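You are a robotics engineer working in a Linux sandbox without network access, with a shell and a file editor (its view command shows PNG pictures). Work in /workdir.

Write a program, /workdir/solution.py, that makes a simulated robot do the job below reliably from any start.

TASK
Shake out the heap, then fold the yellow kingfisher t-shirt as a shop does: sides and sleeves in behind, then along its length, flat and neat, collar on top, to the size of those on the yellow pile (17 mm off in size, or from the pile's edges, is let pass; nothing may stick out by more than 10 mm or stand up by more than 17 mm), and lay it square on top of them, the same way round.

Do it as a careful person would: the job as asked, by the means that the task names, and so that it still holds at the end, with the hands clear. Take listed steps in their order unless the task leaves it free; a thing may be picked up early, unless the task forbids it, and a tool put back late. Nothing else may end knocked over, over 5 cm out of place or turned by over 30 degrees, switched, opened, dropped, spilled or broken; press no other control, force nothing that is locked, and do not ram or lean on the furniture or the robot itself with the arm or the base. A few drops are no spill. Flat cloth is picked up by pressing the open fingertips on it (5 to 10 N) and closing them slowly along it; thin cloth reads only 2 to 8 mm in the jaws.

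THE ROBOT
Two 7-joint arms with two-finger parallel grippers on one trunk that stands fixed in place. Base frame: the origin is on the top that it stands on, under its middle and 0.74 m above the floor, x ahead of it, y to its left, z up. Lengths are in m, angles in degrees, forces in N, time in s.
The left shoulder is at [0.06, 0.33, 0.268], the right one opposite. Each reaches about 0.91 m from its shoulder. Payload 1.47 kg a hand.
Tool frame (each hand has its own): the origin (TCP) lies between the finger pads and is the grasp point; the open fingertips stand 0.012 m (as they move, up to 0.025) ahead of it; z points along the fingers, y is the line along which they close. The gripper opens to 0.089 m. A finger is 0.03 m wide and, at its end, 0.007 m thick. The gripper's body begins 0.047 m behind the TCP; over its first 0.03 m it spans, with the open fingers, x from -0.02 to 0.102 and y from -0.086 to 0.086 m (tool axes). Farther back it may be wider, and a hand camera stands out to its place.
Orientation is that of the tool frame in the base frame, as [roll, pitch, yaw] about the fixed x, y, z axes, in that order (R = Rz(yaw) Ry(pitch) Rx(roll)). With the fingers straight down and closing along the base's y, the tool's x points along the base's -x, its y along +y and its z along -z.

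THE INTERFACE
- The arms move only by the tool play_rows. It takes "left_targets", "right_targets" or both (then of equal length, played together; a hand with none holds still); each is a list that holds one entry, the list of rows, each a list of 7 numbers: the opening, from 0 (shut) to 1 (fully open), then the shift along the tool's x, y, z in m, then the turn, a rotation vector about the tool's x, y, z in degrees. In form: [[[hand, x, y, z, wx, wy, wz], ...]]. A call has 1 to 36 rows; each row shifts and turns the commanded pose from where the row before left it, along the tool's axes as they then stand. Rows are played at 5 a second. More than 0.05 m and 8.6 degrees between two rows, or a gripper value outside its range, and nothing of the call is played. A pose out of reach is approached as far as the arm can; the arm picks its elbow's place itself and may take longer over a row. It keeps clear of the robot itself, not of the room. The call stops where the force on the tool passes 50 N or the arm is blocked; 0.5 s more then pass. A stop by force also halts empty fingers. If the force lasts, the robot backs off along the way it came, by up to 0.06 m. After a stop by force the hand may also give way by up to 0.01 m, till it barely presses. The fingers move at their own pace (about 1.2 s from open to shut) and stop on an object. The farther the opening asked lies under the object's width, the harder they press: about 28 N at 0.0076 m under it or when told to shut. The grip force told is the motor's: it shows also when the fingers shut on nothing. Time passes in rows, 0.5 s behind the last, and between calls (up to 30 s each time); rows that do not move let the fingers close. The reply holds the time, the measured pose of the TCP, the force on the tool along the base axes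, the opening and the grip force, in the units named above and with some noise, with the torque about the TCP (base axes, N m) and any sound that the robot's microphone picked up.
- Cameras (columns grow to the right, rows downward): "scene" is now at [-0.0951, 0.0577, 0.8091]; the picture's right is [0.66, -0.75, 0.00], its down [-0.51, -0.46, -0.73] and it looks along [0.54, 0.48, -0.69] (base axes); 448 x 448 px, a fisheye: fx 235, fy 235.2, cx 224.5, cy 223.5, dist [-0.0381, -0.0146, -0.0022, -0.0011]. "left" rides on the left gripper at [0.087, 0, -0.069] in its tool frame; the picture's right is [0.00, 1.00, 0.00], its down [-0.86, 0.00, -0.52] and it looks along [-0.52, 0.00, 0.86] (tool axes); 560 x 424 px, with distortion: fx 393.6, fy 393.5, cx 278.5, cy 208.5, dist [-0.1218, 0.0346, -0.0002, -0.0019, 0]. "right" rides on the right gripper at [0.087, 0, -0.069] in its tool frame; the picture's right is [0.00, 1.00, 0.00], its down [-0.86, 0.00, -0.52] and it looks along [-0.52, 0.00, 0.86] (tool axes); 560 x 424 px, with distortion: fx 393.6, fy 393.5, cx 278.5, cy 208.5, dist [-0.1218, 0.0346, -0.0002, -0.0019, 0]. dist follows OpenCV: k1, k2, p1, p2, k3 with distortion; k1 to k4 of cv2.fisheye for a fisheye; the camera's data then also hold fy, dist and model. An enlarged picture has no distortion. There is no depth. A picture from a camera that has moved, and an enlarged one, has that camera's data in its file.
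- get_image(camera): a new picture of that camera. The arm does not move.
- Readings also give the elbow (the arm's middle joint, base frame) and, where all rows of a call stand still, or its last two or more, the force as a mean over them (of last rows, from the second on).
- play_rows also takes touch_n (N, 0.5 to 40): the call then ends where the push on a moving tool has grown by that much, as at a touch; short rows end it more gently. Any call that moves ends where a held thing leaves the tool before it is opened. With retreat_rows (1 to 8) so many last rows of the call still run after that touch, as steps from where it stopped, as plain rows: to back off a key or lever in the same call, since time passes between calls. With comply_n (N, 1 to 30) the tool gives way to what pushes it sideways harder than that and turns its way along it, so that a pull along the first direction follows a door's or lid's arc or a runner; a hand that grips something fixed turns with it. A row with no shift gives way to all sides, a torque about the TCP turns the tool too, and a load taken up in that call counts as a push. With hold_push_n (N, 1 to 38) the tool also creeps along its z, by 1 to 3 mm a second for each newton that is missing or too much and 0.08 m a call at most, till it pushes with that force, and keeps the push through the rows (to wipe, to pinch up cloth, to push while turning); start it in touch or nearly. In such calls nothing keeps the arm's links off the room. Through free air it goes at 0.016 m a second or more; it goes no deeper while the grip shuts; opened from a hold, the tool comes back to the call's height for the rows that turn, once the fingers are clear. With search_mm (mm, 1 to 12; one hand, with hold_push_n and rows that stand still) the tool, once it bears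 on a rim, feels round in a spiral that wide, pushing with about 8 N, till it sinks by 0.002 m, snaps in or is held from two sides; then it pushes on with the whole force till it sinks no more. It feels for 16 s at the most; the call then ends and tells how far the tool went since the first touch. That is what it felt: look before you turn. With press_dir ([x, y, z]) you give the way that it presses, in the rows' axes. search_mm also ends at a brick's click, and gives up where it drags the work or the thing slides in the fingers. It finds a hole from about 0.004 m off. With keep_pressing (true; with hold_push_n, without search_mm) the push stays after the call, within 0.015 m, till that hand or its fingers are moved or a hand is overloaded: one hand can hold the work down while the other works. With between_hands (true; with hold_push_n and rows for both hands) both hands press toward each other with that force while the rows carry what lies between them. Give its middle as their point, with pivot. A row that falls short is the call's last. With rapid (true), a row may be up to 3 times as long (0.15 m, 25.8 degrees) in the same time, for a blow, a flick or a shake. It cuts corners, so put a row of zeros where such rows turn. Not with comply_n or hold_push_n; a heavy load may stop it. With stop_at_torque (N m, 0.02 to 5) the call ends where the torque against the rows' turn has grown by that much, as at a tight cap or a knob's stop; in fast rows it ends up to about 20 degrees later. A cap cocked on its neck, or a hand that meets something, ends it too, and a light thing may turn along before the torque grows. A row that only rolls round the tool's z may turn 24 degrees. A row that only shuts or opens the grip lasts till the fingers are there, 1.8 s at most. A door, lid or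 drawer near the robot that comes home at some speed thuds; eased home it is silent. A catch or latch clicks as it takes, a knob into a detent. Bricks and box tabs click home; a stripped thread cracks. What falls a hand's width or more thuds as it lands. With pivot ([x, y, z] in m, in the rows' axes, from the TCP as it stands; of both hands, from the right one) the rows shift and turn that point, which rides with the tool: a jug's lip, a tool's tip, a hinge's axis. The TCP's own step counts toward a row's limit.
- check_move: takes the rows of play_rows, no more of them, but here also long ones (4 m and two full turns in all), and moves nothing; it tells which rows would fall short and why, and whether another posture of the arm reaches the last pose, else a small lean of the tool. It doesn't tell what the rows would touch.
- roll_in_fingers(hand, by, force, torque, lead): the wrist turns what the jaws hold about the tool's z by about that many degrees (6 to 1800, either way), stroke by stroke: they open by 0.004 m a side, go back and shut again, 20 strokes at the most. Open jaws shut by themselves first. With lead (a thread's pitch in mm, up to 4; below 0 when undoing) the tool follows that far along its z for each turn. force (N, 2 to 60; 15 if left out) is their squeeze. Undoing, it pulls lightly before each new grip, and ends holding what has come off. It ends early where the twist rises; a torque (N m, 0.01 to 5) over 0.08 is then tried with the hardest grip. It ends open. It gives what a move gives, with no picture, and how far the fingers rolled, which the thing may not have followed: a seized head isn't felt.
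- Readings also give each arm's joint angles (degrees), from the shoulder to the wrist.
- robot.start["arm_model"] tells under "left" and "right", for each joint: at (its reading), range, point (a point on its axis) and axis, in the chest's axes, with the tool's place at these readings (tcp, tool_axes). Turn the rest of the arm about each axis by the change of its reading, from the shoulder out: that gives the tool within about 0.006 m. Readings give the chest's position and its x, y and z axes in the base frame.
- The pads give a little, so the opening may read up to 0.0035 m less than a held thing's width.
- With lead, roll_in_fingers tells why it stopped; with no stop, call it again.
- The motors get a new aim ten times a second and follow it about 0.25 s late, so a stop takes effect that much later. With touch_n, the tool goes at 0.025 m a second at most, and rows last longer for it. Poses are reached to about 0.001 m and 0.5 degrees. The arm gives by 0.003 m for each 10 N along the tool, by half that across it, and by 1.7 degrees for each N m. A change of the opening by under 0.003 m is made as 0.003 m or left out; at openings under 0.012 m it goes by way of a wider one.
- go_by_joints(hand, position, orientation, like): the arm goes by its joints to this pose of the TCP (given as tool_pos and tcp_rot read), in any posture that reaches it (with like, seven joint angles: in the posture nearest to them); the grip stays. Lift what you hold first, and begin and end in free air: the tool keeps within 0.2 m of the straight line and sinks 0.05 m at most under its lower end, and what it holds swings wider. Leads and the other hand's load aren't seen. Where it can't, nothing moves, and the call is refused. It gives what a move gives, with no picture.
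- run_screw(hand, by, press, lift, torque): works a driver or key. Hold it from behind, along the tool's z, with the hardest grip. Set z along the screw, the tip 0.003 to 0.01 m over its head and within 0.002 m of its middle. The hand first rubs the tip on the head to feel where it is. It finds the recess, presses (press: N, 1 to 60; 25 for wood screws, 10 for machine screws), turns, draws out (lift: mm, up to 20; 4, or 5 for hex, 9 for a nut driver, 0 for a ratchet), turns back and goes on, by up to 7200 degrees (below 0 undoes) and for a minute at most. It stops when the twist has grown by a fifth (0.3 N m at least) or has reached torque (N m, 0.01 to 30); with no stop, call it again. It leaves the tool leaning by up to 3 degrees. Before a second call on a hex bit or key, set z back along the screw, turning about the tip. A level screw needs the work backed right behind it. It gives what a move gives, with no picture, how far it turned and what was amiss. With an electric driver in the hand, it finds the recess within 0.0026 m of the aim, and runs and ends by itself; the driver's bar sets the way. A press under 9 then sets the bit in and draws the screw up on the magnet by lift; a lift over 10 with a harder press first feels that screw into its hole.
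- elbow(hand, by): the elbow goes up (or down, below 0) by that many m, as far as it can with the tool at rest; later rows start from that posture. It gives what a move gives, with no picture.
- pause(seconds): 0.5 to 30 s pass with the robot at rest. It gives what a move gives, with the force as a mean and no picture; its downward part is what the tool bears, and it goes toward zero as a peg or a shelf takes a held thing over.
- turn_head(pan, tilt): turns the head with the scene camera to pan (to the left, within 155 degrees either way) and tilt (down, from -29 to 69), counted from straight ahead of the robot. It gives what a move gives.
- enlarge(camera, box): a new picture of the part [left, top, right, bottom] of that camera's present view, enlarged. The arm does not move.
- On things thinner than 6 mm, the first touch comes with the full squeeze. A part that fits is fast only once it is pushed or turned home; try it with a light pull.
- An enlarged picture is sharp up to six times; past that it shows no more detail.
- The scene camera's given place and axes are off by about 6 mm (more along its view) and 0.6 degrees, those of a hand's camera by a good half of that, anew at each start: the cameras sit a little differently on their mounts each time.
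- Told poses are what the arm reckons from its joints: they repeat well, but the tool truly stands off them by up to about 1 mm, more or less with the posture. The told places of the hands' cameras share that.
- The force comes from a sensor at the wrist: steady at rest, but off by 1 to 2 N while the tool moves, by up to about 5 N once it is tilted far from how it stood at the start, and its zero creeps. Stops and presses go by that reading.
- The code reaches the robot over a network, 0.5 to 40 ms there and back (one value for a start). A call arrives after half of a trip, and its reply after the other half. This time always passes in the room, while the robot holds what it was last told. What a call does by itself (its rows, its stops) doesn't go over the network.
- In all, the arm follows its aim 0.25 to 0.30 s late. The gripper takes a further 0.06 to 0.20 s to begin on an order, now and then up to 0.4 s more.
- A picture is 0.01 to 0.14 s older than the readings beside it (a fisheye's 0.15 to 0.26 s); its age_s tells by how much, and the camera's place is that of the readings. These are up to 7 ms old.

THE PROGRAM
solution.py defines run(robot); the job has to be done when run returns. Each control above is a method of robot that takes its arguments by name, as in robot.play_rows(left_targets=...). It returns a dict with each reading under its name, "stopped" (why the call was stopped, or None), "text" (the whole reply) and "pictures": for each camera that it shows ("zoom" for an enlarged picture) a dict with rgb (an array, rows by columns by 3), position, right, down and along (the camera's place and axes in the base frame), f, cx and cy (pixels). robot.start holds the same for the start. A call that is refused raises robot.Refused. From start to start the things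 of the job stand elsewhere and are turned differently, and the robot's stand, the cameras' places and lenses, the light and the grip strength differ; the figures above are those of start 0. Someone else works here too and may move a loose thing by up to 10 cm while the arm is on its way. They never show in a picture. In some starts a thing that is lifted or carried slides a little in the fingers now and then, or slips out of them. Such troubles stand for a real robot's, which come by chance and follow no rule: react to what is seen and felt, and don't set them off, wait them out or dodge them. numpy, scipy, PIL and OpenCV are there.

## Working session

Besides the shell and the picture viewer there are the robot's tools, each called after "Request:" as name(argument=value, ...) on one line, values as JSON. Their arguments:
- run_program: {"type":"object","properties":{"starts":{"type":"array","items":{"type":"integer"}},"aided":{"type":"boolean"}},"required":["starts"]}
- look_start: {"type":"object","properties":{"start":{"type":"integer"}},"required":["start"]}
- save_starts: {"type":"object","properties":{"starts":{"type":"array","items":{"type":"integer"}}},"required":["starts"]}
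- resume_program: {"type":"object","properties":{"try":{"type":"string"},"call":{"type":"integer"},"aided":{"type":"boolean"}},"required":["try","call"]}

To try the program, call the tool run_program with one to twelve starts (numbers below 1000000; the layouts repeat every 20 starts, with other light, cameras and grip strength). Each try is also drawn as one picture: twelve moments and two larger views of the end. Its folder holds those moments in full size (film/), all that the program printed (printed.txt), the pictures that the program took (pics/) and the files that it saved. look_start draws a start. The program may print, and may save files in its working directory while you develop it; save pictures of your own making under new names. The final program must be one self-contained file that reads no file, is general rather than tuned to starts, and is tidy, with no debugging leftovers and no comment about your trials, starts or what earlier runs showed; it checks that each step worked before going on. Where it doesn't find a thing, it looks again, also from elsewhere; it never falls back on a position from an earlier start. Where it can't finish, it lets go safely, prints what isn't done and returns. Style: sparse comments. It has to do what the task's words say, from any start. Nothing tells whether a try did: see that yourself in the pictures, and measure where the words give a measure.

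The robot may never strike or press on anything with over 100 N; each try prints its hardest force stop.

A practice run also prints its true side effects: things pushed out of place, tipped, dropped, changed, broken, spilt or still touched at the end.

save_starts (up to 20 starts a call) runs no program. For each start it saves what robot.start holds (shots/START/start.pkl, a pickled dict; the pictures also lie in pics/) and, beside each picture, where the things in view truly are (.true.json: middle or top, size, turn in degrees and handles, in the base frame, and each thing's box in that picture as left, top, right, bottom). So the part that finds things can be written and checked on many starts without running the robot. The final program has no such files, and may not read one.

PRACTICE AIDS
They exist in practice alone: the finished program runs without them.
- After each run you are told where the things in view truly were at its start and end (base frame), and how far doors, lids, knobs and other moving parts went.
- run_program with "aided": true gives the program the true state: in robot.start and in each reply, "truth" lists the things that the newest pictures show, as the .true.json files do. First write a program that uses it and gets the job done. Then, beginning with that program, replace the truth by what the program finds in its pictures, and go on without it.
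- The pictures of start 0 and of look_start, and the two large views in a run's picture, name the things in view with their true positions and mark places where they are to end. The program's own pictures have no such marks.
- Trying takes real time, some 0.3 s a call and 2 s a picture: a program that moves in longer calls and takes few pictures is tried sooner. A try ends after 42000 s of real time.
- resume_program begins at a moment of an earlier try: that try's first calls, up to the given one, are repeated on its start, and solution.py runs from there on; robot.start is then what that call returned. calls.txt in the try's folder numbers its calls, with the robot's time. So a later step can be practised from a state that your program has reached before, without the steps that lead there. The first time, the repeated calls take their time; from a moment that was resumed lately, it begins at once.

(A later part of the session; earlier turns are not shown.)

View /workdir/tmp/m.jpg

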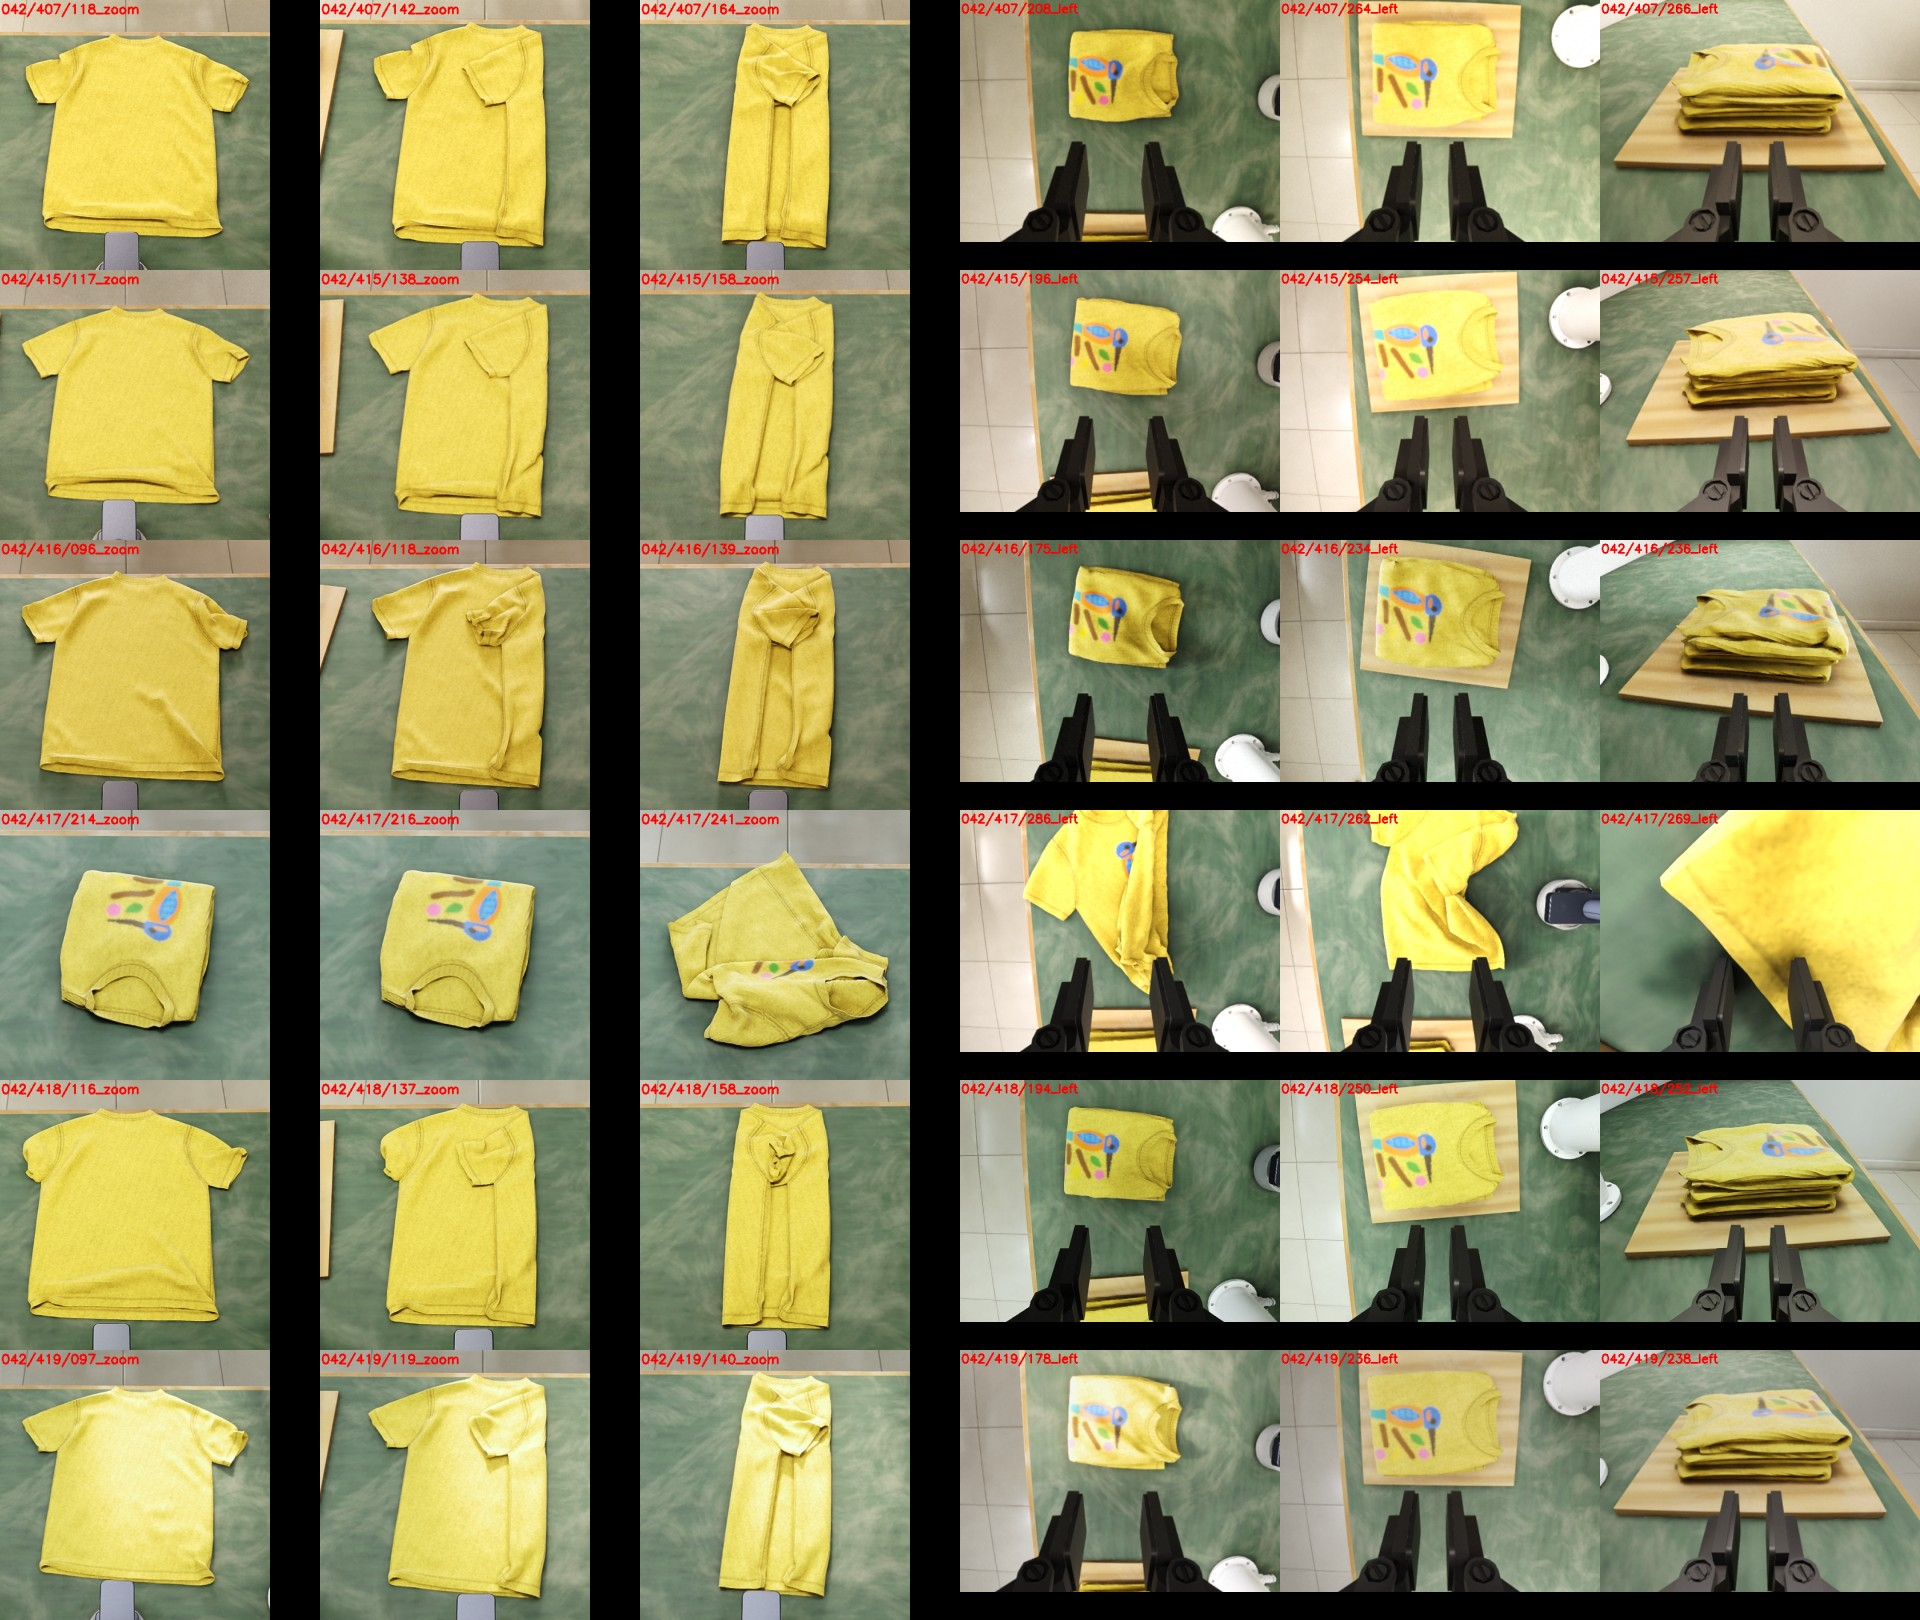

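```bash
cd /workdir && ls && wc -l dev/*.py && ls runs | tail -20
```

```text
__pycache__
dev
pics
runs
shots
solution.py
start0
tmp
    71 dev/arm.py
   301 dev/base.py
   134 dev/cloth.py
    28 dev/dbg.py
    17 dev/e1.py
    10 dev/e10.py
    15 dev/e11.py
    11 dev/e12.py
    12 dev/e13.py
     7 dev/e14.py
    37 dev/e15.py
    27 dev/e16.py
    81 dev/e17.py
    90 dev/e18.py
    20 dev/e19.py
    47 dev/e2.py
    23 dev/e3.py
    14 dev/e4.py
    66 dev/e5.py
    38 dev/e6.py
    23 dev/e7.py
    27 dev/e8.py
    20 dev/e9.py
    11 dev/edit.py
    13 dev/ends.py
    25 dev/fake.py
    15 dev/final.py
   518 dev/job.py
    22 dev/kin.py
    47 dev/main.py
    37 dev/mock.py
    15 dev/mont.py
    12 dev/ops.py
   290 dev/see.py
    27 dev/stage.py
    35 dev/strip.py
    22 dev/tools.py
  2208 total
039_start112
039_start204
039_start205
039_start210
040_start302
040_start303
040_start304
040_start308
041_start401
041_start406
041_start409
041_start411
041_start413
041_start414
042_start407
042_start415
042_start416
042_start417
042_start418
042_start419
```

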